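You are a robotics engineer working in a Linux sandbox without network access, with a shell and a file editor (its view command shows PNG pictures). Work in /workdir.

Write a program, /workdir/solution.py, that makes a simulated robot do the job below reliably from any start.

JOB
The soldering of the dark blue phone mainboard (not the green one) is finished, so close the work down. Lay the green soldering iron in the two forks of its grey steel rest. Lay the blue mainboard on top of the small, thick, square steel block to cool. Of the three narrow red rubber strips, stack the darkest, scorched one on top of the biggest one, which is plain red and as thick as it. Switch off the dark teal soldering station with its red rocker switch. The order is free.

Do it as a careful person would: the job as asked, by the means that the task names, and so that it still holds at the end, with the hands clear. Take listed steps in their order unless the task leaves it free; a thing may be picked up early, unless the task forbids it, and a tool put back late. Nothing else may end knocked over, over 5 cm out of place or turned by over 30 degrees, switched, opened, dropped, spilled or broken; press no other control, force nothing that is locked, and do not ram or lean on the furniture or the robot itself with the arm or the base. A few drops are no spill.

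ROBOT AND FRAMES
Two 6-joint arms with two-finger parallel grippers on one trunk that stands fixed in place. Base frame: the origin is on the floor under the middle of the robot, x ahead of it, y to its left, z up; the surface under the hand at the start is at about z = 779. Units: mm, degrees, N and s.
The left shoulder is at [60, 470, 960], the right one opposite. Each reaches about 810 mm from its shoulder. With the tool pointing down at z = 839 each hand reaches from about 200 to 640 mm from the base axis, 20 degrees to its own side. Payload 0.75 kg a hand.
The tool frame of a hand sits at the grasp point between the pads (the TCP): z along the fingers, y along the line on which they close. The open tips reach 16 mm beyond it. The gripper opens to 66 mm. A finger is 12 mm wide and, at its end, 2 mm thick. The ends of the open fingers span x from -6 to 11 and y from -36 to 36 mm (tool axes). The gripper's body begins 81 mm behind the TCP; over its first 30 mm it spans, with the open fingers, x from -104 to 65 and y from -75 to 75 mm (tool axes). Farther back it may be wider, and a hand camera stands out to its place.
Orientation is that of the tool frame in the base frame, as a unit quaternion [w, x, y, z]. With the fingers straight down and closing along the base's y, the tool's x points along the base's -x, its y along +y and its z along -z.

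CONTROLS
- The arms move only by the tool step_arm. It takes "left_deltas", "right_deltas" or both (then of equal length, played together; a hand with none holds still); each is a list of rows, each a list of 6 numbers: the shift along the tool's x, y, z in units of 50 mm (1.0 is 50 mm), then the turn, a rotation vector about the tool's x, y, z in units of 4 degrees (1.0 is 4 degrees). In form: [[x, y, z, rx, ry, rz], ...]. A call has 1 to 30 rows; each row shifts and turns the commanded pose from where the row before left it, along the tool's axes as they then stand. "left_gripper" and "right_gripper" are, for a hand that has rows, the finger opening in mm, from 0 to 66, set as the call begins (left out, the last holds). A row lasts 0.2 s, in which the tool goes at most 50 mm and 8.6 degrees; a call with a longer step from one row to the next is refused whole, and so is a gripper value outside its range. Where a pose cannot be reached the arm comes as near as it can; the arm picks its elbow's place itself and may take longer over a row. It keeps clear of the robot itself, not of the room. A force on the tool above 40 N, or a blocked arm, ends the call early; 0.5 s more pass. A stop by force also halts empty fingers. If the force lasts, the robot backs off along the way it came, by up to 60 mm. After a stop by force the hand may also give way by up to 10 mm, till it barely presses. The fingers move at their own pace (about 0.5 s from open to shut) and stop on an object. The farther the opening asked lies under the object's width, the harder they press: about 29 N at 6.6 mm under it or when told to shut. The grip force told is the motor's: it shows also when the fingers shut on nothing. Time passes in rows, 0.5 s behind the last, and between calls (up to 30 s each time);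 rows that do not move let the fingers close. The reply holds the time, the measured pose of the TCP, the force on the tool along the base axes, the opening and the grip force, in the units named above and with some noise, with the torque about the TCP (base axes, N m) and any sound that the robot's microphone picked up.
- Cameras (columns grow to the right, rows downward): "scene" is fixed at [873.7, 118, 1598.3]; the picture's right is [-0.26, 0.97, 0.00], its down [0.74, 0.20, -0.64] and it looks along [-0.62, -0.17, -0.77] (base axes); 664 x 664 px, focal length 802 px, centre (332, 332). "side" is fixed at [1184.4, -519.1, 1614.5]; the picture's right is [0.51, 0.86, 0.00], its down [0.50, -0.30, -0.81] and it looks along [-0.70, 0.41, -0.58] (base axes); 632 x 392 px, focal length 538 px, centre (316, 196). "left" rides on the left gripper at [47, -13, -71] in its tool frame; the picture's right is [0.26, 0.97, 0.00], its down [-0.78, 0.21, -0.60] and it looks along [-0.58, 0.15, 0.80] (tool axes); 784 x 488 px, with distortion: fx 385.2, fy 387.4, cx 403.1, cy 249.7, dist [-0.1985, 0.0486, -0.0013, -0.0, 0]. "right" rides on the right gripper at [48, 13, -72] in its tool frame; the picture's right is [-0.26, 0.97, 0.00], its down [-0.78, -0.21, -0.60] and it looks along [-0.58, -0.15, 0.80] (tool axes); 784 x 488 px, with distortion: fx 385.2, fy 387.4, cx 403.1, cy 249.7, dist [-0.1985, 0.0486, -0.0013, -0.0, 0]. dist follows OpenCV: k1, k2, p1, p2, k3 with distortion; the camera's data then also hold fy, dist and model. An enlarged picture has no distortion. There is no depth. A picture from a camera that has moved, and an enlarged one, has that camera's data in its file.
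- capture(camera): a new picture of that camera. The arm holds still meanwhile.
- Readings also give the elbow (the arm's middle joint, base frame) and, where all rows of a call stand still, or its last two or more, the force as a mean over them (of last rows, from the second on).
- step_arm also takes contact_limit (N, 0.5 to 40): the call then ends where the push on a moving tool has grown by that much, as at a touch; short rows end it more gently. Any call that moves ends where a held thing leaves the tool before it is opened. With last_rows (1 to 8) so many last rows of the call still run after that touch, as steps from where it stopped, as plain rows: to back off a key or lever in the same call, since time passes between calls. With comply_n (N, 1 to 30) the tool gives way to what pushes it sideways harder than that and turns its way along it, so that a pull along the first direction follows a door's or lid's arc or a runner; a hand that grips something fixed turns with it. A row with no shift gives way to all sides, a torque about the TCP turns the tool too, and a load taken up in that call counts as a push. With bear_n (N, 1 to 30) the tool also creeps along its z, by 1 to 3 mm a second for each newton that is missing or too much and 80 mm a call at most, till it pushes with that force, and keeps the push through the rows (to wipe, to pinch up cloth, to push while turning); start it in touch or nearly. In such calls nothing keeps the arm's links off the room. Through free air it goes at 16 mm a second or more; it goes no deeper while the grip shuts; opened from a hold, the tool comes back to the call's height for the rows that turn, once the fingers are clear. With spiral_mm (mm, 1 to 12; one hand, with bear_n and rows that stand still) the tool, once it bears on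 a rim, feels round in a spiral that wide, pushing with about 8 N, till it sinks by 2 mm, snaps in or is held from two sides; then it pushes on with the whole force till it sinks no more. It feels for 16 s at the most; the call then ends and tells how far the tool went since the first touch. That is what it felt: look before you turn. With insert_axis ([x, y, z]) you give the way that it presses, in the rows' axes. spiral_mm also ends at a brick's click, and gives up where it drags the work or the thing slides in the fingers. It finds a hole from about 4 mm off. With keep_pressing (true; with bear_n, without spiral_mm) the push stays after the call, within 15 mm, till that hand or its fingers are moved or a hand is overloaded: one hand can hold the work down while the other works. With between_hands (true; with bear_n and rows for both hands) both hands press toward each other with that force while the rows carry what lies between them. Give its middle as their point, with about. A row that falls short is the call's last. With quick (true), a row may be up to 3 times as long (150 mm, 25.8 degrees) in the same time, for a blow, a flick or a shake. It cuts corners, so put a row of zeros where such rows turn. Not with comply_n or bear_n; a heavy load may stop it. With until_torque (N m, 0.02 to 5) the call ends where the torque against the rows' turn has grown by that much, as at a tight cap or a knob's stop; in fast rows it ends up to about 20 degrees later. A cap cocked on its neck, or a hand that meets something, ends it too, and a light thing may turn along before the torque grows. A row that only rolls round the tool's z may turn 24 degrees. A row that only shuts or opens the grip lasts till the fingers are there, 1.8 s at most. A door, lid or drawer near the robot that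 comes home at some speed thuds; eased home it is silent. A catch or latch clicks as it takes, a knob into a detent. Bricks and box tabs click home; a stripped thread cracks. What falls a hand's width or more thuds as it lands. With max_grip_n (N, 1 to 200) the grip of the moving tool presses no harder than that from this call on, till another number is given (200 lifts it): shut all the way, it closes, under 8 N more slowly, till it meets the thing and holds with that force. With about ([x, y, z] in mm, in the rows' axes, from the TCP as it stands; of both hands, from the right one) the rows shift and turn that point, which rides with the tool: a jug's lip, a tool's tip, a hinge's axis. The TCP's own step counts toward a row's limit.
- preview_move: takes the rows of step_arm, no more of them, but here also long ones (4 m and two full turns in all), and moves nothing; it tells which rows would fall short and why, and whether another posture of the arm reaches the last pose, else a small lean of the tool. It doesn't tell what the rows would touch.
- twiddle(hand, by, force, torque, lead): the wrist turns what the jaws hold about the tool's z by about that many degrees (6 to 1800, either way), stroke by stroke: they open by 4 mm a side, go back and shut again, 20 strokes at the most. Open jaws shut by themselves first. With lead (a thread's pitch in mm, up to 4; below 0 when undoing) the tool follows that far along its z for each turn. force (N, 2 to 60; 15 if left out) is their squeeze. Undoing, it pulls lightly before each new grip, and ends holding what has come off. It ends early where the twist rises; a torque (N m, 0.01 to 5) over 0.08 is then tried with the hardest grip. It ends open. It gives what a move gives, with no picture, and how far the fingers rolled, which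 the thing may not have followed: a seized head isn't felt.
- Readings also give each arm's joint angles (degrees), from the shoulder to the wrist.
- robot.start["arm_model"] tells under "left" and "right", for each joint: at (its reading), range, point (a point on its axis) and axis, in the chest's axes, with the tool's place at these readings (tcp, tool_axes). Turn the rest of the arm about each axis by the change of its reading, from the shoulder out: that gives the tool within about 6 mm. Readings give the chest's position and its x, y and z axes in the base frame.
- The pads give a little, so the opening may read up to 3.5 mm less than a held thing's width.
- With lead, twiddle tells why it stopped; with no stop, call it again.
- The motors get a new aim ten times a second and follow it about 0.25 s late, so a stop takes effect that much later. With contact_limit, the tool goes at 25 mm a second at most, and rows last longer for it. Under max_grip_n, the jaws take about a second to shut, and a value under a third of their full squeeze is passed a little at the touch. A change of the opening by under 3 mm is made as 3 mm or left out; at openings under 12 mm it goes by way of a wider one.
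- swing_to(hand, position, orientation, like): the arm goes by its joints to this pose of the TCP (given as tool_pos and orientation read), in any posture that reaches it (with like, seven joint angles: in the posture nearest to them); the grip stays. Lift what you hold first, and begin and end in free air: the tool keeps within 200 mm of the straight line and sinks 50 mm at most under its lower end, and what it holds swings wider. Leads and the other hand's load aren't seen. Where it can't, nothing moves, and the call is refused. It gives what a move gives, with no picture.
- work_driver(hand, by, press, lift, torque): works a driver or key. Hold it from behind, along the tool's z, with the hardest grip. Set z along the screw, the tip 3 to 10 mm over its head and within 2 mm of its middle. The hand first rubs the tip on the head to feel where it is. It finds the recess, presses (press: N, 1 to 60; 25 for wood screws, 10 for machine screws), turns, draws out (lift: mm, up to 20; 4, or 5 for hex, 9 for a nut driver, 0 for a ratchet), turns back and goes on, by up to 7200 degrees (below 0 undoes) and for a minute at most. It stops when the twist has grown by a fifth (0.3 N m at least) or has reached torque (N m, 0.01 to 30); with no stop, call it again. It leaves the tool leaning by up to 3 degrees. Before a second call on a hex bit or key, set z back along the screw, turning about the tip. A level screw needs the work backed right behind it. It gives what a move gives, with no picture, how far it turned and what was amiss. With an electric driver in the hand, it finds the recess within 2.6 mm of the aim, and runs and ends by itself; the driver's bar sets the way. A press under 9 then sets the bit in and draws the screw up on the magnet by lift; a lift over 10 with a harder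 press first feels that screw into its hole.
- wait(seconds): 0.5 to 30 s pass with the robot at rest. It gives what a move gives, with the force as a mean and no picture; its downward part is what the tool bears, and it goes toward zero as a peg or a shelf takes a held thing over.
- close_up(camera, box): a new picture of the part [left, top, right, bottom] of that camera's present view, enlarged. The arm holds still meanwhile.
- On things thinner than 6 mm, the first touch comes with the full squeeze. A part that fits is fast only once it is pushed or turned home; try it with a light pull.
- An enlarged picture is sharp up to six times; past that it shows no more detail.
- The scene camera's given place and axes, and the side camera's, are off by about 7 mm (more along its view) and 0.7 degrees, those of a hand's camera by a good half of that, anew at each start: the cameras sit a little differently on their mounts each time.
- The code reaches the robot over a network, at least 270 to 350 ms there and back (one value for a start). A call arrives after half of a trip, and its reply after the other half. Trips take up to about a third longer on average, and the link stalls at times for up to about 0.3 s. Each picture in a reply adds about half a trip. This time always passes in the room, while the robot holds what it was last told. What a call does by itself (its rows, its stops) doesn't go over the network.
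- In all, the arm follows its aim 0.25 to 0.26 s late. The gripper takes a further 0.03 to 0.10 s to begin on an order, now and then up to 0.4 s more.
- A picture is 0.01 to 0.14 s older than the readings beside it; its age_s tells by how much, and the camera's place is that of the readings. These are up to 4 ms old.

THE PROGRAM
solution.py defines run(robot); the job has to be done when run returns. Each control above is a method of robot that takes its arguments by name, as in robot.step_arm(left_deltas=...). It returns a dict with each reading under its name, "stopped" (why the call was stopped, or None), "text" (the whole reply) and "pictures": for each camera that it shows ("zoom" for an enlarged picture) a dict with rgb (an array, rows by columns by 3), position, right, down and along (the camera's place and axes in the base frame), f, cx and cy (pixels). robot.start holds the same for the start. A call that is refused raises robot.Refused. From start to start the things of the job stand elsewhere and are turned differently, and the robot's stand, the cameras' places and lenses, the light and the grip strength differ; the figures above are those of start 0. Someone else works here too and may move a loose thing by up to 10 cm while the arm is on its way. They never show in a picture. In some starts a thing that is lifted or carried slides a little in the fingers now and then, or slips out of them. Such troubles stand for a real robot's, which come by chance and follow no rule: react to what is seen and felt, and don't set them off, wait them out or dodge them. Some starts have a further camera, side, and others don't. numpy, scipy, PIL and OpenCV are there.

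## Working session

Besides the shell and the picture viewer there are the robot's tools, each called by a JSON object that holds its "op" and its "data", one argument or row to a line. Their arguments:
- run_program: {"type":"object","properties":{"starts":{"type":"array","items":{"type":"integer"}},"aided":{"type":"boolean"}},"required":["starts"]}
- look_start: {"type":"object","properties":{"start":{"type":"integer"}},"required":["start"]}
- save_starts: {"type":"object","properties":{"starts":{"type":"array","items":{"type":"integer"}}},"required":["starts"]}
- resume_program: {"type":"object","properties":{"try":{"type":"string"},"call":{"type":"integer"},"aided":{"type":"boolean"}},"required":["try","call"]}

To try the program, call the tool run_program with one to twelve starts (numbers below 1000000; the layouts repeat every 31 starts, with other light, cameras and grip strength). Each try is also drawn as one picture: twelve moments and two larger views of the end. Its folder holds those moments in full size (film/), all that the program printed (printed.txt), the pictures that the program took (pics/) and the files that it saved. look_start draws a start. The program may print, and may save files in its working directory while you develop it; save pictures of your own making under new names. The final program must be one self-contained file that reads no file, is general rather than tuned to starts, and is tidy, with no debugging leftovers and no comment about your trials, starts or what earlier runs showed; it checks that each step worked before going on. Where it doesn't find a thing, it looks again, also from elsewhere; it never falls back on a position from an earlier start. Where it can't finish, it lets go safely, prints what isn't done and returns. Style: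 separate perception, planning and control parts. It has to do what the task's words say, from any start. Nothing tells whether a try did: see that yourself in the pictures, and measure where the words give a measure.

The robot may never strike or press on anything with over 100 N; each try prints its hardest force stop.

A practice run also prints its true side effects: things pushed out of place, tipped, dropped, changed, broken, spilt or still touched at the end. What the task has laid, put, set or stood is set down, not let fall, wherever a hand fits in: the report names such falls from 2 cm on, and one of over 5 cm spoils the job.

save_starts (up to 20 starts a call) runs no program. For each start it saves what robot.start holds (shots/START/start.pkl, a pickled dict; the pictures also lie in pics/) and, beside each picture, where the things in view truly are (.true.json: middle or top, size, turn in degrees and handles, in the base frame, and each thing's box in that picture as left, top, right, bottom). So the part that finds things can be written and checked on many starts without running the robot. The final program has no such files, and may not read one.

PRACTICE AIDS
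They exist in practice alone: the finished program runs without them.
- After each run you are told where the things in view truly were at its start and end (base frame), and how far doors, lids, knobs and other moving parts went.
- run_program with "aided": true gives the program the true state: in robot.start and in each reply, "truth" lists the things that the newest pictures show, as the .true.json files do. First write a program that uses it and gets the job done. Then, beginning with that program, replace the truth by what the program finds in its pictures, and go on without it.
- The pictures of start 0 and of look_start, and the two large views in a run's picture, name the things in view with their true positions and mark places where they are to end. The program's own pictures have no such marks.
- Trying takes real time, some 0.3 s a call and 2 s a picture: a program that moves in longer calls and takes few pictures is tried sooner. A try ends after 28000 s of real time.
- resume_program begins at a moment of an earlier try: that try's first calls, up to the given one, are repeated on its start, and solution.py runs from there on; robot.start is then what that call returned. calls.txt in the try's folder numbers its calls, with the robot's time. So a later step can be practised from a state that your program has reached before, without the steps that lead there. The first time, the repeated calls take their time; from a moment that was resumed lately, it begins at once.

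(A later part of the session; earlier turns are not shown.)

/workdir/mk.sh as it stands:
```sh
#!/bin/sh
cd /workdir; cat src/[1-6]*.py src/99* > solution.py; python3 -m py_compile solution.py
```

{"op": "run_program", "data": {
  "starts": [3,10,8],
  "aided": true
}}

```text
start 3: the program ran to its end; ended at 477 s after 304 calls; force stops 0; side effects: none; picture: runs/016_start3/film.png
truly, at the start (base frame, mm): soldering iron middle [321.0, 3.0, 795.0], turned -101.0 degrees; iron rest top [347.0, -155.0, 804.0], turned -90.0 degrees; blue phone mainboard middle [324.0, 135.0, 790.0], turned -90.0 degrees; steel bench block middle [331.0, 217.0, 793.0], turned -90.0 degrees; scorched rubber block middle [361.0, 125.0, 792.0], turned -90.0 degrees; long rubber block middle [417.0, 225.0, 787.0], turned 0.0 degrees; soldering station switch middle [606.0, -118.0, 830.0], turned to 12.0 degrees (shut -12.0, open 12.0); white supply lead middle [401.0, 380.0, 844.0]; tan supply lead middle [415.0, 378.0, 845.0]; beige supply lead middle [409.0, 388.0, 840.0]; red supply lead middle [388.0, 390.0, 832.0]; charging board middle [353.0, 264.0, 781.0], turned -28.0 degrees; loudspeaker module middle [396.0, 296.0, 785.0], turned -28.0 degrees; iron rest middle [347.0, -155.0, 800.0], turned 0.0 degrees; copper heat spreader middle [388.0, 307.0, 780.0], turned -12.0 degrees; wide rubber offcut middle [390.0, -54.0, 785.0], turned 0.0 degrees
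truly, at the end (base frame, mm): soldering iron middle [347.0, -138.0, 811.0], turned -91.0 degrees; iron rest top [347.0, -155.0, 804.0], turned -90.0 degrees; blue phone mainboard middle [331.0, 216.0, 805.0], turned -88.0 degrees; steel bench block middle [331.0, 217.0, 793.0], turned -90.0 degrees; scorched rubber block middle [452.0, 223.0, 794.0], turned 176.0 degrees; long rubber block middle [418.0, 224.0, 787.0], turned 0.0 degrees; soldering station switch middle [606.0, -118.0, 830.0], turned to -12.0 degrees (shut -12.0, open 12.0); heating plate switch middle [357.0, -582.0, 827.0], turned to -12.0 degrees (shut -12.0, open 12.0); heating plate dial middle [355.0, -515.0, 836.0], turned to 0.0 degrees (shut 0.0, open 240.0); green antenna board middle [287.0, 486.0, 782.0], turned -60.0 degrees; sponge middle [375.0, 770.0, 792.0]; cut piece of backlight plate middle [312.0, 470.0, 780.0], turned -24.0 degrees; earbud case lid middle [368.0, 416.0, 823.0], turned to -0.0 degrees (shut 0.0, open 105.0); motors drawer middle [127.0, -851.0, 844.0], slid to 0.0 (shut 0.0, open 110.0); screen heating plate middle [450.0, -540.0, 806.0], turned -90.0 degrees; earbud charging case middle [368.0, 416.0, 808.0], turned -112.0 degrees
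truly, parts that move: soldering station switch turns from -12 (shut) to 12 (open) degrees: 12 at the start, -12 to 12 on the way, -12 at the end; tweezers arm turns from 0 (shut) to 5 (open) degrees: -0 at the start, -0 to -0 on the way, -0 at the end; curing box lid turns from 0 (shut) to 100 (open) degrees: -0 at the start, -0 to -0 on the way, -0 at the end; charger switch turns from -12 (shut) to 12 (open) degrees: -12 at the start, -12 to -12 on the way, -12 at the end; heating plate switch turns from -12 (shut) to 12 (open) degrees: -12 at the start, -12 to -12 on the way, -12 at the end; heating plate dial turns from 0 (shut) to 240 (open) degrees: 0 at the start, 0 to 0 on the way, 0 at the end; motors drawer slides from 0 (shut) to 110 (open) mm: 0 at the start, 0 to 0 on the way, 0 at the end; earbud case lid turns from 0 (shut) to 105 (open) degrees: -0 at the start, -0 to -0 on the way, -0 at the end
Trouble: the iron rest is not where it was
Trouble: the steel block is not where it was
All done.

start 10: the program ran to its end; ended at 570 s after 371 calls; force stops 0; side effects: none; picture: runs/016_start10/film.png
truly, at the start (base frame, mm): soldering iron middle [271.0, -47.0, 795.0], turned -101.0 degrees; iron rest top [297.0, -205.0, 804.0], turned -90.0 degrees; blue phone mainboard middle [274.0, 85.0, 790.0], turned -90.0 degrees; steel bench block middle [281.0, 167.0, 793.0], turned -90.0 degrees; scorched rubber block middle [311.0, 75.0, 792.0], turned -90.0 degrees; long rubber block middle [367.0, 175.0, 787.0], turned 0.0 degrees; soldering station switch middle [556.0, -168.0, 830.0], turned to 12.0 degrees (shut -12.0, open 12.0); curing box lid middle [384.0, -271.0, 815.0], turned to -0.0 degrees (shut 0.0, open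 100.0); iron rest middle [297.0, -205.0, 800.0], turned 0.0 degrees; wide rubber offcut middle [340.0, -104.0, 785.0], turned 0.0 degrees; flat file middle [362.0, -102.0, 789.0], turned -83.0 degrees; black key flex middle [391.0, -100.0, 783.0], turned -94.0 degrees; paper warranty label middle [416.0, -174.0, 784.0], its own corners [[397.0, -162.0, 784.0], [418.0, -196.0, 782.0], [435.0, -185.0, 783.0], [415.0, -151.0, 784.0]], 100% lying open; spare part pack middle [431.0, -155.0, 782.0], turned 0.0 degrees; tweezers arm middle [361.0, -27.0, 793.0], turned to -0.0 degrees (shut 0.0, open 5.0); connector bracket middle [411.0, -84.0, 784.0], turned -98.0 degrees
truly, at the end (base frame, mm): soldering iron middle [295.0, -190.0, 811.0], turned -91.0 degrees; iron rest top [297.0, -207.0, 804.0], turned -91.0 degrees; blue phone mainboard middle [281.0, 166.0, 805.0], turned -90.0 degrees; steel bench block middle [281.0, 166.0, 793.0], turned -90.0 degrees; scorched rubber block middle [367.0, 174.0, 794.0], turned 177.0 degrees; long rubber block middle [368.0, 174.0, 787.0], turned -1.0 degrees; soldering station switch middle [556.0, -168.0, 830.0], turned to -12.0 degrees (shut -12.0, open 12.0); charger switch middle [490.0, 525.0, 987.0], turned to -12.0 degrees (shut -12.0, open 12.0); heating plate dial middle [305.0, -565.0, 836.0], turned to 0.0 degrees (shut 0.0, open 240.0); heating plate switch middle [308.0, -632.0, 827.0], turned to -12.0 degrees (shut -12.0, open 12.0); lid middle [310.0, 890.0, 923.0], turned -90.0 degrees; sponge middle [325.0, 720.0, 792.0]; screen heating plate middle [400.0, -590.0, 806.0], turned -90.0 degrees; green antenna board middle [237.0, 437.0, 782.0], turned -60.0 degrees; cut piece of backlight plate middle [262.0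, 420.0, 780.0], turned -24.0 degrees; earbud case lid middle [318.0, 366.0, 823.0], turned to -0.0 degrees (shut 0.0, open 105.0)
truly, parts that move: soldering station switch turns from -12 (shut) to 12 (open) degrees: 12 at the start, -12 to 12 on the way, -12 at the end; curing box lid turns from 0 (shut) to 100 (open) degrees: -0 at the start, -0 to -0 on the way, -0 at the end; tweezers arm turns from 0 (shut) to 5 (open) degrees: -0 at the start, -0 to -0 on the way, -0 at the end; charger switch turns from -12 (shut) to 12 (open) degrees: -12 at the start, -12 to -12 on the way, -12 at the end; heating plate dial turns from 0 (shut) to 240 (open) degrees: 0 at the start, 0 to 0 on the way, 0 at the end; heating plate switch turns from -12 (shut) to 12 (open) degrees: -12 at the start, -12 to -12 on the way, -12 at the end; ultrasonic cleaner button slides from 0 (shut) to 2 (open) mm: -0 at the start, -0 to -0 on the way, -0 at the end; earbud case lid turns from 0 (shut) to 105 (open) degrees: -0 at the start, -0 to -0 on the way, -0 at the end
Trouble: the iron rest is not where it was
Trouble: the biggest strip is not where it was
Trouble: the steel block is not where it was
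All done.

start 8: the program ran to its end; ended at 455 s after 303 calls; force stops 0; side effects: none; picture: runs/016_start8/film.png
truly, at the start (base frame, mm): soldering iron middle [271.0, 3.0, 795.0], turned -101.0 degrees; iron rest top [297.0, -155.0, 804.0], turned -90.0 degrees; blue phone mainboard middle [274.0, 135.0, 790.0], turned -90.0 degrees; steel bench block middle [281.0, 217.0, 793.0], turned -90.0 degrees; scorched rubber block middle [311.0, 125.0, 792.0], turned -90.0 degrees; long rubber block middle [367.0, 225.0, 787.0], turned 0.0 degrees; soldering station switch middle [556.0, -118.0, 830.0], turned to 12.0 degrees (shut -12.0, open 12.0); red soldering pad middle [322.0, 70.0, 785.0], turned -92.0 degrees; earpiece speaker middle [407.0, 106.0, 789.0], turned -66.0 degrees; silicone work mat middle [364.0, 84.0, 784.0], turned -92.0 degrees; key flex strip middle [358.0, 53.0, 788.0], turned -42.0 degrees; white ear tip middle [432.0, 152.0, 789.0], turned -87.0 degrees; earbud cell middle [425.0, 154.0, 785.0], turned -101.0 degrees; taped sensor middle [425.0, 142.0, 785.0], turned -94.0 degrees; plastic pry stick middle [427.0, 93.0, 790.0], turned -28.0 degrees; tweezers arm middle [361.0, 23.0, 793.0], turned to -0.0 degrees (shut 0.0, open 5.0)
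truly, at the end (base frame, mm): soldering iron middle [297.0, -138.0, 811.0], turned -90.0 degrees; iron rest top [297.0, -155.0, 804.0], turned -90.0 degrees; blue phone mainboard middle [283.0, 217.0, 805.0], turned -90.0 degrees; steel bench block middle [281.0, 216.0, 793.0], turned -90.0 degrees; scorched rubber block middle [355.0, 225.0, 794.0], turned 177.0 degrees; long rubber block middle [368.0, 224.0, 787.0], turned 0.0 degrees; soldering station switch middle [556.0, -118.0, 830.0], turned to -12.0 degrees (shut -12.0, open 12.0); heating plate switch middle [307.0, -582.0, 827.0], turned to -12.0 degrees (shut -12.0, open 12.0); heating plate dial middle [305.0, -515.0, 836.0], turned to 0.0 degrees (shut 0.0, open 240.0); screen heating plate middle [400.0, -540.0, 806.0], turned -90.0 degrees; green antenna board middle [237.0, 486.0, 782.0], turned -60.0 degrees; sponge middle [325.0, 770.0, 792.0]; earbud case lid middle [318.0, 416.0, 823.0], turned to -0.0 degrees (shut 0.0, open 105.0); cut piece of backlight plate middle [262.0, 470.0, 780.0], turned -24.0 degrees; red supply lead middle [338.0, 390.0, 832.0]; white supply lead middle [351.0, 380.0, 844.0]
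truly, parts that move: soldering station switch turns from -12 (shut) to 12 (open) degrees: 12 at the start, -12 to 12 on the way, -12 at the end; tweezers arm turns from 0 (shut) to 5 (open) degrees: -0 at the start, -0 to -0 on the way, -0 at the end; curing box lid turns from 0 (shut) to 100 (open) degrees: -0 at the start, -0 to -0 on the way, -0 at the end; heating plate switch turns from -12 (shut) to 12 (open) degrees: -12 at the start, -12 to -12 on the way, -12 at the end; heating plate dial turns from 0 (shut) to 240 (open) degrees: 0 at the start, 0 to 0 on the way, 0 at the end; earbud case lid turns from 0 (shut) to 105 (open) degrees: -0 at the start, -0 to -0 on the way, -0 at the end; curing box button slides from 0 (shut) to 2 (open) mm: -0 at the start, -0 to -0 on the way, -0 at the end; middle mat lid turns from 0 (shut) to 130 (open) degrees: -0 at the start, -0 to -0 on the way, -0 at the end
Trouble: the iron rest is not where it was
Trouble: the steel block is not where it was
All done.
```

```bash
cd /workdir && ./mk.sh && wc -l src/*.py solution.py && cat src/10_geometry.py src/20_hands.py
```

```text
   196 src/10_geometry.py
   317 src/20_hands.py
   379 src/30_things.py
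    70 src/35_eyes.py
   175 src/40_planning.py
   180 src/50_control.py
   307 src/60_job.py
    37 src/99_log.py
  1661 solution.py
  3322 total
"""Closes down a soldering bench: iron into its rest, strip onto strip, board onto block, station off.

Units are mm and degrees, in the robot's base frame. The parts, in order:
geometry, perception (where the hands are, where the things are), planning, control, the job.
"""
from collections import Counter
from contextlib import suppress
from dataclasses import astuple, dataclass, replace
from itertools import product

import cv2
import numpy as np
from scipy.ndimage import gaussian_filter1d, map_coordinates, maximum_filter1d, minimum_filter1d
from scipy.optimize import least_squares
from scipy.spatial.transform import Rotation

HANDS = ("left", "right")
BENCH_Z = 780.0
MAT_Z = BENCH_Z + 3.0
PAD_Z = MAT_Z + 5.0
WORK_AREA = (200, 700, -350, 350)       # the part of the bench within reach: x from, to, y from, to
TIP = 16.0                              # the fingertips reach this far beyond the TCP
OPEN = 66.0
UP = np.array([0.0, 0.0, 1.0])


class Failed(Exception):
    """A step did not work out."""


# ======================================================================================
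# Geometry
# ======================================================================================

def turn(vector):
    """Rotation matrix of a rotation vector in degrees."""
    return cv2.Rodrigues(np.radians(np.asarray(vector, float)))[0]


def turn_vector(matrix):
    return Rotation.from_matrix(matrix).as_rotvec(degrees=True)


def wrap(angle, period=360.0):
    return (angle + period / 2) % period - period / 2


def direction(yaw):
    return np.array([np.cos(np.radians(yaw)), np.sin(np.radians(yaw)), 0.0])


def bearing(vector):
    return float(np.degrees(np.arctan2(vector[1], vector[0])))


def unit(vectors):
    return vectors / np.linalg.norm(vectors, axis=-1, keepdims=True)


@dataclass
class Pose:
    p: np.ndarray
    R: np.ndarray

    def __matmul__(self, other):
        return Pose(self.p + self.R @ other.p, self.R @ other.R)

    def inverse(self):
        return Pose(-self.R.T @ self.p, self.R.T)

    def outer(self, points):
        return np.asarray(points) @ self.R.T + self.p

    def inner(self, points):
        return (np.asarray(points) - self.p) @ self.R

    def nudged(self, step):
        """Shifted by step[:3] and turned about its own origin by step[3:], in outer axes."""
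        return Pose(self.p + step[:3], turn(step[3:]) @ self.R)

    def minus(self, other):
        return np.r_[self.p - other.p, turn_vector(self.R @ other.R.T)]

    def shifted(self, shift):
        return Pose(self.p + shift, self.R)

    def at_height(self, z):
        return Pose(np.r_[self.p[:2], z], self.R)


def tool_pose(position, heading, lean=0.0):
    """Fingers down, the hand's camera facing `heading`; `lean` swings the fingers that way."""
    return Pose(np.array(position, float),
                turn(heading * UP) @ turn([0, -lean, 0]) @ np.diag([-1.0, 1.0, -1.0]))


def nearest_rotation(columns):
    u, _, vt = np.linalg.svd(np.array(columns, float).T)
    return u @ vt


@dataclass
class View:
    """A picture with its camera. `hidden` marks the pixels that show the robot itself."""
    rgb: np.ndarray
    pose: Pose
    focal: np.ndarray
    centre: np.ndarray
    distortion: np.ndarray
    hidden: np.ndarray = None

    @classmethod
    def of(cls, picture):
        axes = nearest_rotation([picture["right"], picture["down"], picture["along"]])
        return cls(np.ascontiguousarray(picture["rgb"]), Pose(np.array(picture["position"], float), axes),
                   np.array([picture["f"], picture.get("fy", picture["f"])]),
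                   np.array([picture["cx"], picture["cy"]]),
                   np.array(picture.get("dist", np.zeros(5)), float))

    def at(self, pose):
        return replace(self, pose=pose)

    def balanced(self, gains):
        return replace(self, rgb=np.uint8(np.clip(self.rgb * gains, 0, 255)))

    def free(self):
        """1 where a pixel shows the room, 0 on the robot and along the border."""
        free = np.ones(self.rgb.shape[:2], np.uint8) if self.hidden is None else np.uint8(~self.hidden)
        free[[0, -1]] = free[:, [0, -1]] = 0
        return free

    def pixels(self, slopes):
        x, y = slopes[..., 0], slopes[..., 1]
        k1, k2, p1, p2, k3 = self.distortion
        r2 = x * x + y * y
        gain = 1 + r2 * (k1 + r2 * (k2 + r2 * k3))
        bent = np.stack([x * gain + 2 * p1 * x * y + p2 * (r2 + 2 * x * x),
                         y * gain + 2 * p2 * x * y + p1 * (r2 + 2 * y * y)], -1)
        return bent * self.focal + self.centre

    def project(self, points):
        local = self.pose.inner(points)
        return self.pixels(np.clip(local[..., :2] / np.maximum(local[..., 2:], 1e-3), -3, 3))

    def rays(self, pixels):
        pixels = np.asarray(pixels, float)
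        slopes = (pixels - self.centre) / self.focal
        for _ in range(25):
            slopes = slopes + (pixels - self.pixels(slopes)) / self.focal
        return unit(np.concatenate([slopes, np.ones_like(slopes[..., :1])], -1) @ self.pose.R.T)

    def lift(self, points, z):
        """The points at height z that the camera sees in line with the given ones."""
        sight = np.asarray(points, float) - self.pose.p
        return self.pose.p + sight * ((np.asarray(z) - self.pose.p[2]) / sight[..., 2])[..., None]


class Chain:
    """The joints of one arm."""

    def __init__(self, model, chest):
        self.used = [i for i, axis in enumerate(model["axis"]) if np.any(axis)]
        self.home = np.array(model["at"])[self.used]
        self.limits = np.array(model["range"])[self.used]
        self.axes = unit(np.array(model["axis"])[self.used])
        self.pivots = np.array(model["point"])[self.used] + chest
        self.tool = Pose(np.array(model["tcp"]) + chest, nearest_rotation(model["tool_axes"]))

    def forward(self, joints):
        """The tool's pose, and the joints' pivots and axes."""
        link, pivots, axes = Pose(np.zeros(3), np.eye(3)), [], []
        for axis, pivot, angle in zip(self.axes, self.pivots, joints - self.home):
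            pivots.append(link.outer(pivot))
            axes.append(link.R @ axis)
            rotation = turn(axis * angle)
            link = link @ Pose(pivot - rotation @ pivot, rotation)
        return link @ self.tool, np.array(pivots), np.array(axes)

    def pose(self, joints):
        return self.forward(joints)[0]

    def jacobian(self, joints, point):
        _, pivots, axes = self.forward(joints)
        return np.r_[np.radians(np.cross(axes, point - pivots)).T, axes.T]

    def solve(self, goal, joints):
        """The joints nearest the given ones that bring the tool to `goal`, or None."""
        for _ in range(80):
            pose = self.pose(joints)
            error = goal.minus(pose)
            if np.abs(error).max() < 1e-3:
                inside = (joints > self.limits[:, 0] + 2) & (joints < self.limits[:, 1] - 2)
                return joints if inside.all() else None
            step = np.linalg.lstsq(self.jacobian(joints, pose.p), error, rcond=None)[0]
            joints = joints + step * min(1.0, 15 / np.abs(step).max())
        return None


# ======================================================================================
# Perception: where the hands truly are
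# ======================================================================================

# One finger in tool axes, y counted outward from the face of its pad.
FINGER_OUTLINE = np.array([[12.7, 14.9, -12], [7.9, 0, TIP], [-2.6, 0, 15.4], [-18.6, 4.4, -30]])
FINGER_PARTS = (
    np.array([[8, 0, TIP], [-3, 0, TIP], [14, 18, -17], [-40, 4, -60], [16, 14, -45], [-30, 30, -30]]),
    np.array([[21, 18, -19], [23, 24, -30], [23, 70, -30], [-40, 70, -10], [-40, 10, -60], [20, 16, -45]]),
)


def finger(points, opening, side):
    return (points + [0, opening / 2, 0]) * [1, side, 1]


def sample(image, pixels):
    return map_coordinates(image, [pixels[..., 1], pixels[..., 0]], order=1, mode="nearest")


def finger_mask(view, opening):
    """The pixels that the fingers cover; the view's pose is in tool axes."""
    mask = np.zeros(view.rgb.shape[:2], np.uint8)
    for side in (-1, 1):
        for part in FINGER_PARTS:
            local = view.pose.inner(finger(part, opening, side))
            hull = cv2.convexHull(np.float32(local[:, :2] / np.maximum(local[:, 2:], 5)))[:, 0]
            rim = np.concatenate([np.linspace(a, b, 30) for a, b in zip(hull, np.roll(hull, -1, 0))])
            cv2.fillPoly(mask, [np.int32(view.pixels(np.clip(rim, -1.6, 1.6)))], 1)
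    return cv2.dilate(mask, np.ones((7, 7))) > 0


def fit_mount(views, opening):
    """The camera's true pose in tool axes, from the dark fingers' outline in several pictures."""
    view = views[0]
    brightest = np.max([v.rgb.max(2) for v in views], 0).astype(np.float32) + 8
    shares = np.linspace(0.2, 0.95, 14), np.linspace(0.2, 0.8, 5), np.linspace(0.06, 0.9, 18)
    points, tangents = [], []
    for side in (-1, 1):
        corners = finger(FINGER_OUTLINE, opening, side)
        for a, b, share in zip(corners, corners[1:], shares):
            points += [a + s * (b - a) for s in share]
            tangents += [-side * unit(b - a)] * len(share)
    points, tangents = np.array(points), np.array(tangents)

    def outline(camera):
        pixels = camera.project(points)
        along = unit(camera.project(points + 0.1 * tangents) - pixels)
        return pixels, np.stack([along[:, 1], -along[:, 0]], -1)

    def misfit(step, found):
        camera = view.at(view.pose.nudged(step))
        planes = unit(np.cross(points - camera.pose.p, tangents))
        return view.focal[0] * (planes * (found @ camera.pose.R.T)).sum(1)

    grid = np.mgrid[-12:13, -12:13, -22:23:2].reshape(3, -1).T @ view.pose.R.T
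    pixels, outward = view.project(points - grid[:, None]), 4 * outline(view)[1]
    soft = cv2.GaussianBlur(np.log(brightest), (0, 0), 2.5)
    contrast = np.clip(sample(soft, pixels + outward) - sample(soft, pixels - outward), -1, 1)
    step = np.r_[grid[contrast.mean(1).argmax()], 0, 0, 0]
    sharp = cv2.GaussianBlur(brightest, (0, 0), 0.8)
    rows = np.arange(len(points))
    for span in (8, 4):
        pixels, outward = outline(view.at(view.pose.nudged(step)))
        offsets = np.arange(-span, span + 0.1, 0.25)
        scan, outward = pixels[:, None] + offsets[:, None] * outward[:, None], outward[:, None]
        rise = sample(sharp, scan + outward) - sample(sharp, scan - outward)
        relative = rise / sample(sharp, scan - 3 * outward)
        best = (rise * (np.abs(offsets - offsets[relative.argmax(1), None]) <= 1.5)).argmax(1)
        edge = scan[rows, best]
        good = (relative[rows, best] > 0.15) & (edge[:, 1] < len(sharp) - 5)
        found = view.rays(edge) @ view.pose.R
        step = least_squares(lambda s: np.r_[misfit(s, found)[good] / 0.5, s[:3] / 6, s[3:] / 0.45],
                             step, loss="soft_l1").x
    if (good & (np.abs(misfit(step, found)) < 1)).mean() < 0.7:
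        return None
    return view.pose.nudged(step)


@dataclass
class Plan:
    """Pictures redrawn as seen from straight above: rows run along x, columns along y."""
    rgb: np.ndarray
    seen: np.ndarray
    corner: np.ndarray
    cell: float

    @classmethod
    def of(cls, views, area, z, cell, reach=np.inf):
        """Later views are drawn over earlier ones."""
        x, y = np.meshgrid(np.arange(area[0], area[1], cell), np.arange(area[2], area[3], cell), indexing="ij")
        points = np.dstack([x, y, np.full(x.shape, float(z))])
        rgb, seen = np.zeros(points.shape, np.uint8), np.zeros(x.shape, bool)
        for view in views:
            sight = points - view.pose.p
            distance = np.linalg.norm(sight, axis=2)
            u, v = np.float32(view.project(points)).transpose(2, 0, 1)
            blur = 0.33 * cell * view.focal[0] / abs(sight[0, 0, 2])
            source = cv2.GaussianBlur(view.rgb, (0, 0), blur) if blur > 0.5 else view.rgb
            good = (cv2.remap(view.free(), u, v, cv2.INTER_NEAREST) > 0) & (sight @ view.pose.R[:, 2] > 0.5 * distance)
            good &= (distance < reach) & (-sight[..., 2] > 0.35 * distance)
            rgb[good] = cv2.remap(source, u, v, cv2.INTER_LINEAR)[good]
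            seen |= good
        return cls(rgb, seen, np.array([area[0], area[2], z], float), cell)

    def cells(self, points):
        return (np.asarray(points)[..., :2] - self.corner[:2]) / self.cell

    def points(self, cells):
        cells = np.asarray(cells, float)
        return self.corner + np.concatenate([cells * self.cell, np.zeros_like(cells[..., :1])], -1)

    def grid(self):
        return self.points(np.moveaxis(np.indices(self.seen.shape), 0, -1))

    def smooth(self, image, sigma):
        """Blurs over the seen cells only; sigma is in mm."""
        seen = np.float32(self.seen).reshape(self.seen.shape + (1,) * (image.ndim - 2))
        weight = cv2.GaussianBlur(seen, (0, 0), sigma / self.cell).reshape(seen.shape)
        return cv2.GaussianBlur(np.float32(image) * seen, (0, 0), sigma / self.cell) / (weight + 1e-4)

    def texture(self):
        root = np.sqrt(np.float32(self.rgb) + 4)
        return (self.smooth(root, 0.8 * self.cell) - self.smooth(root, 5 * self.cell)) * self.seen[..., None]


class Landmarks:
    """Distinct patches of the bench in the scene camera's pictures, to be found again by the hands."""
    HEIGHT = PAD_Z - 2
    COARSE, FINE = (2.0, 10, 32), (0.5, 12, 16)     # cell in mm; half patch and search in cells

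    def __init__(self, views, area):
        self.area, self.eye = area, views[0]
        self.plans = {cell: Plan.of(views, area, self.HEIGHT, cell) for cell, _, _ in (self.COARSE, self.FINE)}
        self.textures = {cell: plan.texture() for cell, plan in self.plans.items()}
        plan, texture = self.plans[self.FINE[0]], self.textures[self.FINE[0]]
        strength = sum(cv2.cornerMinEigenVal(layer, 13) for layer in cv2.split(texture))
        strength *= cv2.erode(np.uint8(plan.seen), np.ones((41, 41)), borderValue=0)
        rows, columns = np.array(strength.shape) // 16
        tiles = strength[:rows * 16, :columns * 16].reshape(rows, 16, columns, 16).swapaxes(1, 2)
        tiles = tiles.reshape(rows, columns, -1)
        peak = tiles.max(2)
        i, j = np.nonzero(peak > np.percentile(peak[peak > 0], 35))
        cells = (16 * np.c_[i, j] + np.c_[divmod(tiles.argmax(2)[i, j], 16)]) // 4 * 4
        self.points = plan.points(cells)
        self.on_pad = cv2.blur(np.float32(reddish(plan.rgb)), (25, 25))[tuple(cells.T)] > 0.9

    def match(self, view, level, most):
        """Which landmarks the view shows, and at which pixels."""
        cell, half, search = level
        plan, rim = Plan.of([view], self.area, self.HEIGHT, cell, reach=450), half + search
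        texture = np.pad(plan.texture(), ((rim, rim), (rim, rim), (0, 0)))
        whole = np.pad(cv2.erode(np.uint8(plan.seen), np.ones((2 * half + 1,) * 2), borderValue=0), search)
        cells = np.rint(plan.cells(self.points)).astype(int)
        chosen = np.nonzero(((cells >= half) & (cells < np.array(plan.seen.shape) - half)).all(1))[0]
        chosen = chosen[whole[tuple(cells[chosen].T + search)] > 0]
        chosen = chosen[np.linspace(0, len(chosen) - 1, min(most, len(chosen))).astype(int)]
        found, places = [], []
        for k in chosen:
            i, j = cells[k]
            patch = self.textures[cell][i - half:i + half + 1, j - half:j + half + 1]
            score = cv2.matchTemplate(texture[i:i + 2 * rim + 1, j:j + 2 * rim + 1], patch, cv2.TM_CCOEFF_NORMED)
            peak = sharp_peak(score * whole[i:i + 2 * search + 1, j:j + 2 * search + 1])
            if peak is not None:
                found.append(k)
                places.append(plan.points(cells[k] + peak - search))
        return np.array(found, int), view.project(np.reshape(places, (-1, 3)))


def sharp_peak(score):
    """Where a correlation has its peak, to a fraction of a cell, if that is high and sharp."""
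    i, j = np.unravel_index(score.argmax(), score.shape)
    near = score[max(i - 1, 0):i + 2, max(j - 1, 0):j + 2]
    if score[i, j] < 0.55 or near.shape != (3, 3) or near.min() <= 0:
        return None
    mixed = (near[0, 2] + near[2, 0] - near[0, 0] - near[2, 2]) / 4
    bend = np.array([[2 * near[1, 1] - near[0, 1] - near[2, 1], mixed],
                     [mixed, 2 * near[1, 1] - near[1, 0] - near[1, 2]]])
    if np.linalg.eigvalsh(bend)[0] < 0.015:
        return None
    return [i, j] + np.linalg.solve(bend, [near[2, 1] - near[0, 1], near[1, 2] - near[1, 0]]) / 2


@dataclass
class Shot:
    hand: str
    joints: np.ndarray
    view: View
    marks: np.ndarray
    pixels: np.ndarray
    agreed: int = 0


class Localiser:
    """Adjusts the scene camera's pose, the joints' offsets, the landmarks' heights and the
    pose of every hand picture together, so that pictures and joint readings agree."""
    SCENE_ERROR = np.array([7, 7, 7, 0.7, 0.7, 0.7])
    OFFSET_ERROR = np.array([1, 1, 1, 3, 3, 3])
    SHOT_ERROR = np.array([0.8, 0.8, 0.8, 0.15, 0.15, 0.15])
    STEPS = 1e-3 * np.eye(6)

    def __init__(self, landmarks, chains):
        self.landmarks, self.chains = landmarks, chains
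        self.mounts, self.shots = {}, []
        self.offsets = {hand: np.zeros(6) for hand in HANDS}
        self.scene_step = np.zeros(6)
        self.rises = np.where(landmarks.on_pad, 0.0, MAT_Z + 1 - PAD_Z)

    def scene_pose(self):
        return self.landmarks.eye.pose.nudged(self.scene_step)

    def points(self, scene_step, rises):
        """The landmarks in space. Their rises over the pad scale with the camera's height."""
        told = self.landmarks.eye.pose
        eye = self.landmarks.eye.at(told.nudged(scene_step))
        heights = PAD_Z + rises * (eye.pose.p[2] - PAD_Z) / (told.p[2] - PAD_Z)
        return eye.lift(eye.pose.outer(told.inner(self.landmarks.points)), heights)

    def camera_pose(self, hand, joints):
        return self.chains[hand].pose(joints + self.offsets[hand]) @ self.mounts[hand]

    def on_map(self, view):
        """The view's camera in the frame of the landmarks, which is that of the scene camera as told."""
        told, true = self.landmarks.eye.pose, self.scene_pose()
        pose = told @ true.inverse() @ view.pose
        aim = view.lift(view.pose.p + view.rays(view.centre * [1, 0.5]), PAD_Z)
        mapped = told.outer(true.inner(aim))
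        stretch = (PAD_Z - told.p[2]) / (mapped[2] - told.p[2])
        return view.at(Pose(told.p + stretch * (pose.p - told.p), pose.R))

    def rough(self, view):
        """The view, moved so that its large features fall on the map's."""
        marks, pixels = self.landmarks.match(view, Landmarks.COARSE, 200)
        if len(marks) < 10:
            return None
        points = self.landmarks.points[marks]
        seen = view.lift(view.pose.p + view.rays(pixels), Landmarks.HEIGHT)
        good = cv2.estimateAffine2D(np.float32(points[:, :2]), np.float32(seen[:, :2]),
                                    ransacReprojThreshold=7.0)[1][:, 0] > 0
        if good.sum() < 10:
            return None
        points, pixels = points[good], pixels[good]
        spread = 4 * view.focal[0] / np.linalg.norm(points - view.pose.p, axis=1, keepdims=True)

        def misfit(step):
            errors = (view.at(view.pose.nudged(step)).project(points) - pixels) / spread
            return np.r_[errors.ravel(), step[:3] / 20, step[3:] / 5]
        return view.at(view.pose.nudged(least_squares(misfit, np.zeros(6), loss="cauchy").x))

    def add(self, hand, joints, view):
        """Takes in a hand's picture, and returns it as a shot with the camera's true pose."""
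        view = view.at(self.camera_pose(hand, joints))
        shot = Shot(hand, joints, view, np.zeros(0, int), np.zeros((0, 2)))
        known = any(s.hand == hand for s in self.shots)
        guess = self.on_map(view) if known else self.rough(self.on_map(view))
        if guess is None:
            return shot
        shot.marks, shot.pixels = self.landmarks.match(guess, Landmarks.FINE, 320)
        if len(shot.marks) < (40 if known else 80):
            return shot
        if not known:
            shot.view = view.at(view.pose.nudged(guess.pose.minus(self.on_map(view).pose)))
        self.shots.append(shot)
        self.adjust(4 if known else 10)
        return shot

    def adjust(self, rounds):
        """Gauss-Newton steps with soft limits on outliers; the heights are eliminated first."""
        size = 18 + 6 * len(self.shots)
        on_pad = self.landmarks.on_pad
        for left in range(rounds, 0, -1):
            softness = max(1.0, 1.6 ** (left - 4))
            points = self.points(self.scene_step, self.rises)
            moved = [self.points(self.scene_step + step, self.rises) for step in self.STEPS]
            raised = self.points(self.scene_step, self.rises + 1e-3)
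            prior = 1 / np.r_[self.SCENE_ERROR, self.OFFSET_ERROR, self.OFFSET_ERROR] ** 2
            normal, slope = np.diag(np.r_[prior, np.zeros(size - 18)]), np.zeros(size)
            slope[:18] = prior * np.r_[self.scene_step, self.offsets["left"], self.offsets["right"]]
            excess = self.rises - np.where(on_pad, 0, MAT_Z + 1 - PAD_Z)
            stiffness = 1 / (np.where(on_pad, 0.4 * softness, 5.0) ** 2 + excess ** 2)
            pull, coupling = stiffness * excess, np.zeros((len(points), size))
            for n, shot in enumerate(self.shots):
                view, k, own = shot.view, shot.marks, 18 + 6 * n + np.arange(6)
                pixels = view.project(points[k])
                noise = np.hypot(0.4, 0.25 * view.focal[0] / np.linalg.norm(points[k] - view.pose.p, axis=1))
                misses = np.linalg.norm(pixels - shot.pixels, axis=1) / noise
                shot.agreed = int((misses < 2).sum())
                weight = (1 / noise / np.sqrt(1 + 0.5 * (misses / softness) ** 2))[:, None]
                errors = (pixels - shot.pixels) * weight
                trials = [view.project(m[k]) for m in moved]
                trials += [view.at(view.pose.nudged(step)).project(points[k]) for step in self.STEPS]
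                by_pose = np.stack([(t - pixels) * 1e3 * weight for t in trials], -1)
                by_rise = (view.project(raised[k]) - pixels) * 1e3 * weight
                index = np.r_[0:6, own]
                normal[np.ix_(index, index)] += np.einsum("nij,nik->jk", by_pose, by_pose)
                slope[index] += np.einsum("nij,ni->j", by_pose, errors)
                coupling[np.ix_(k, index)] += np.einsum("nij,ni->nj", by_pose, by_rise)
                stiffness[k] += (by_rise ** 2).sum(1)
                pull[k] += (by_rise * errors).sum(1)

                arm = self.chains[shot.hand].jacobian(shot.joints + self.offsets[shot.hand], view.pose.p)
                by_joint = np.c_[-arm, np.eye(6)] / self.SHOT_ERROR[:, None]
                errors = view.pose.minus(self.camera_pose(shot.hand, shot.joints)) / self.SHOT_ERROR
                index = np.r_[6 + 6 * HANDS.index(shot.hand) + np.arange(6), own]
                normal[np.ix_(index, index)] += by_joint.T @ by_joint
                slope[index] += by_joint.T @ errors
            step = -np.linalg.solve(normal - coupling.T @ (coupling / stiffness[:, None]),
                                    slope - coupling.T @ (pull / stiffness))
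            self.rises -= (pull + coupling @ step) / stiffness
            scene, left_arm, right_arm, *shots = step.reshape(-1, 6)
            self.scene_step += scene
            self.offsets["left"] += left_arm
            self.offsets["right"] += right_arm
            for shot, change in zip(self.shots, shots):
                shot.view = shot.view.at(shot.view.pose.nudged(change))
```

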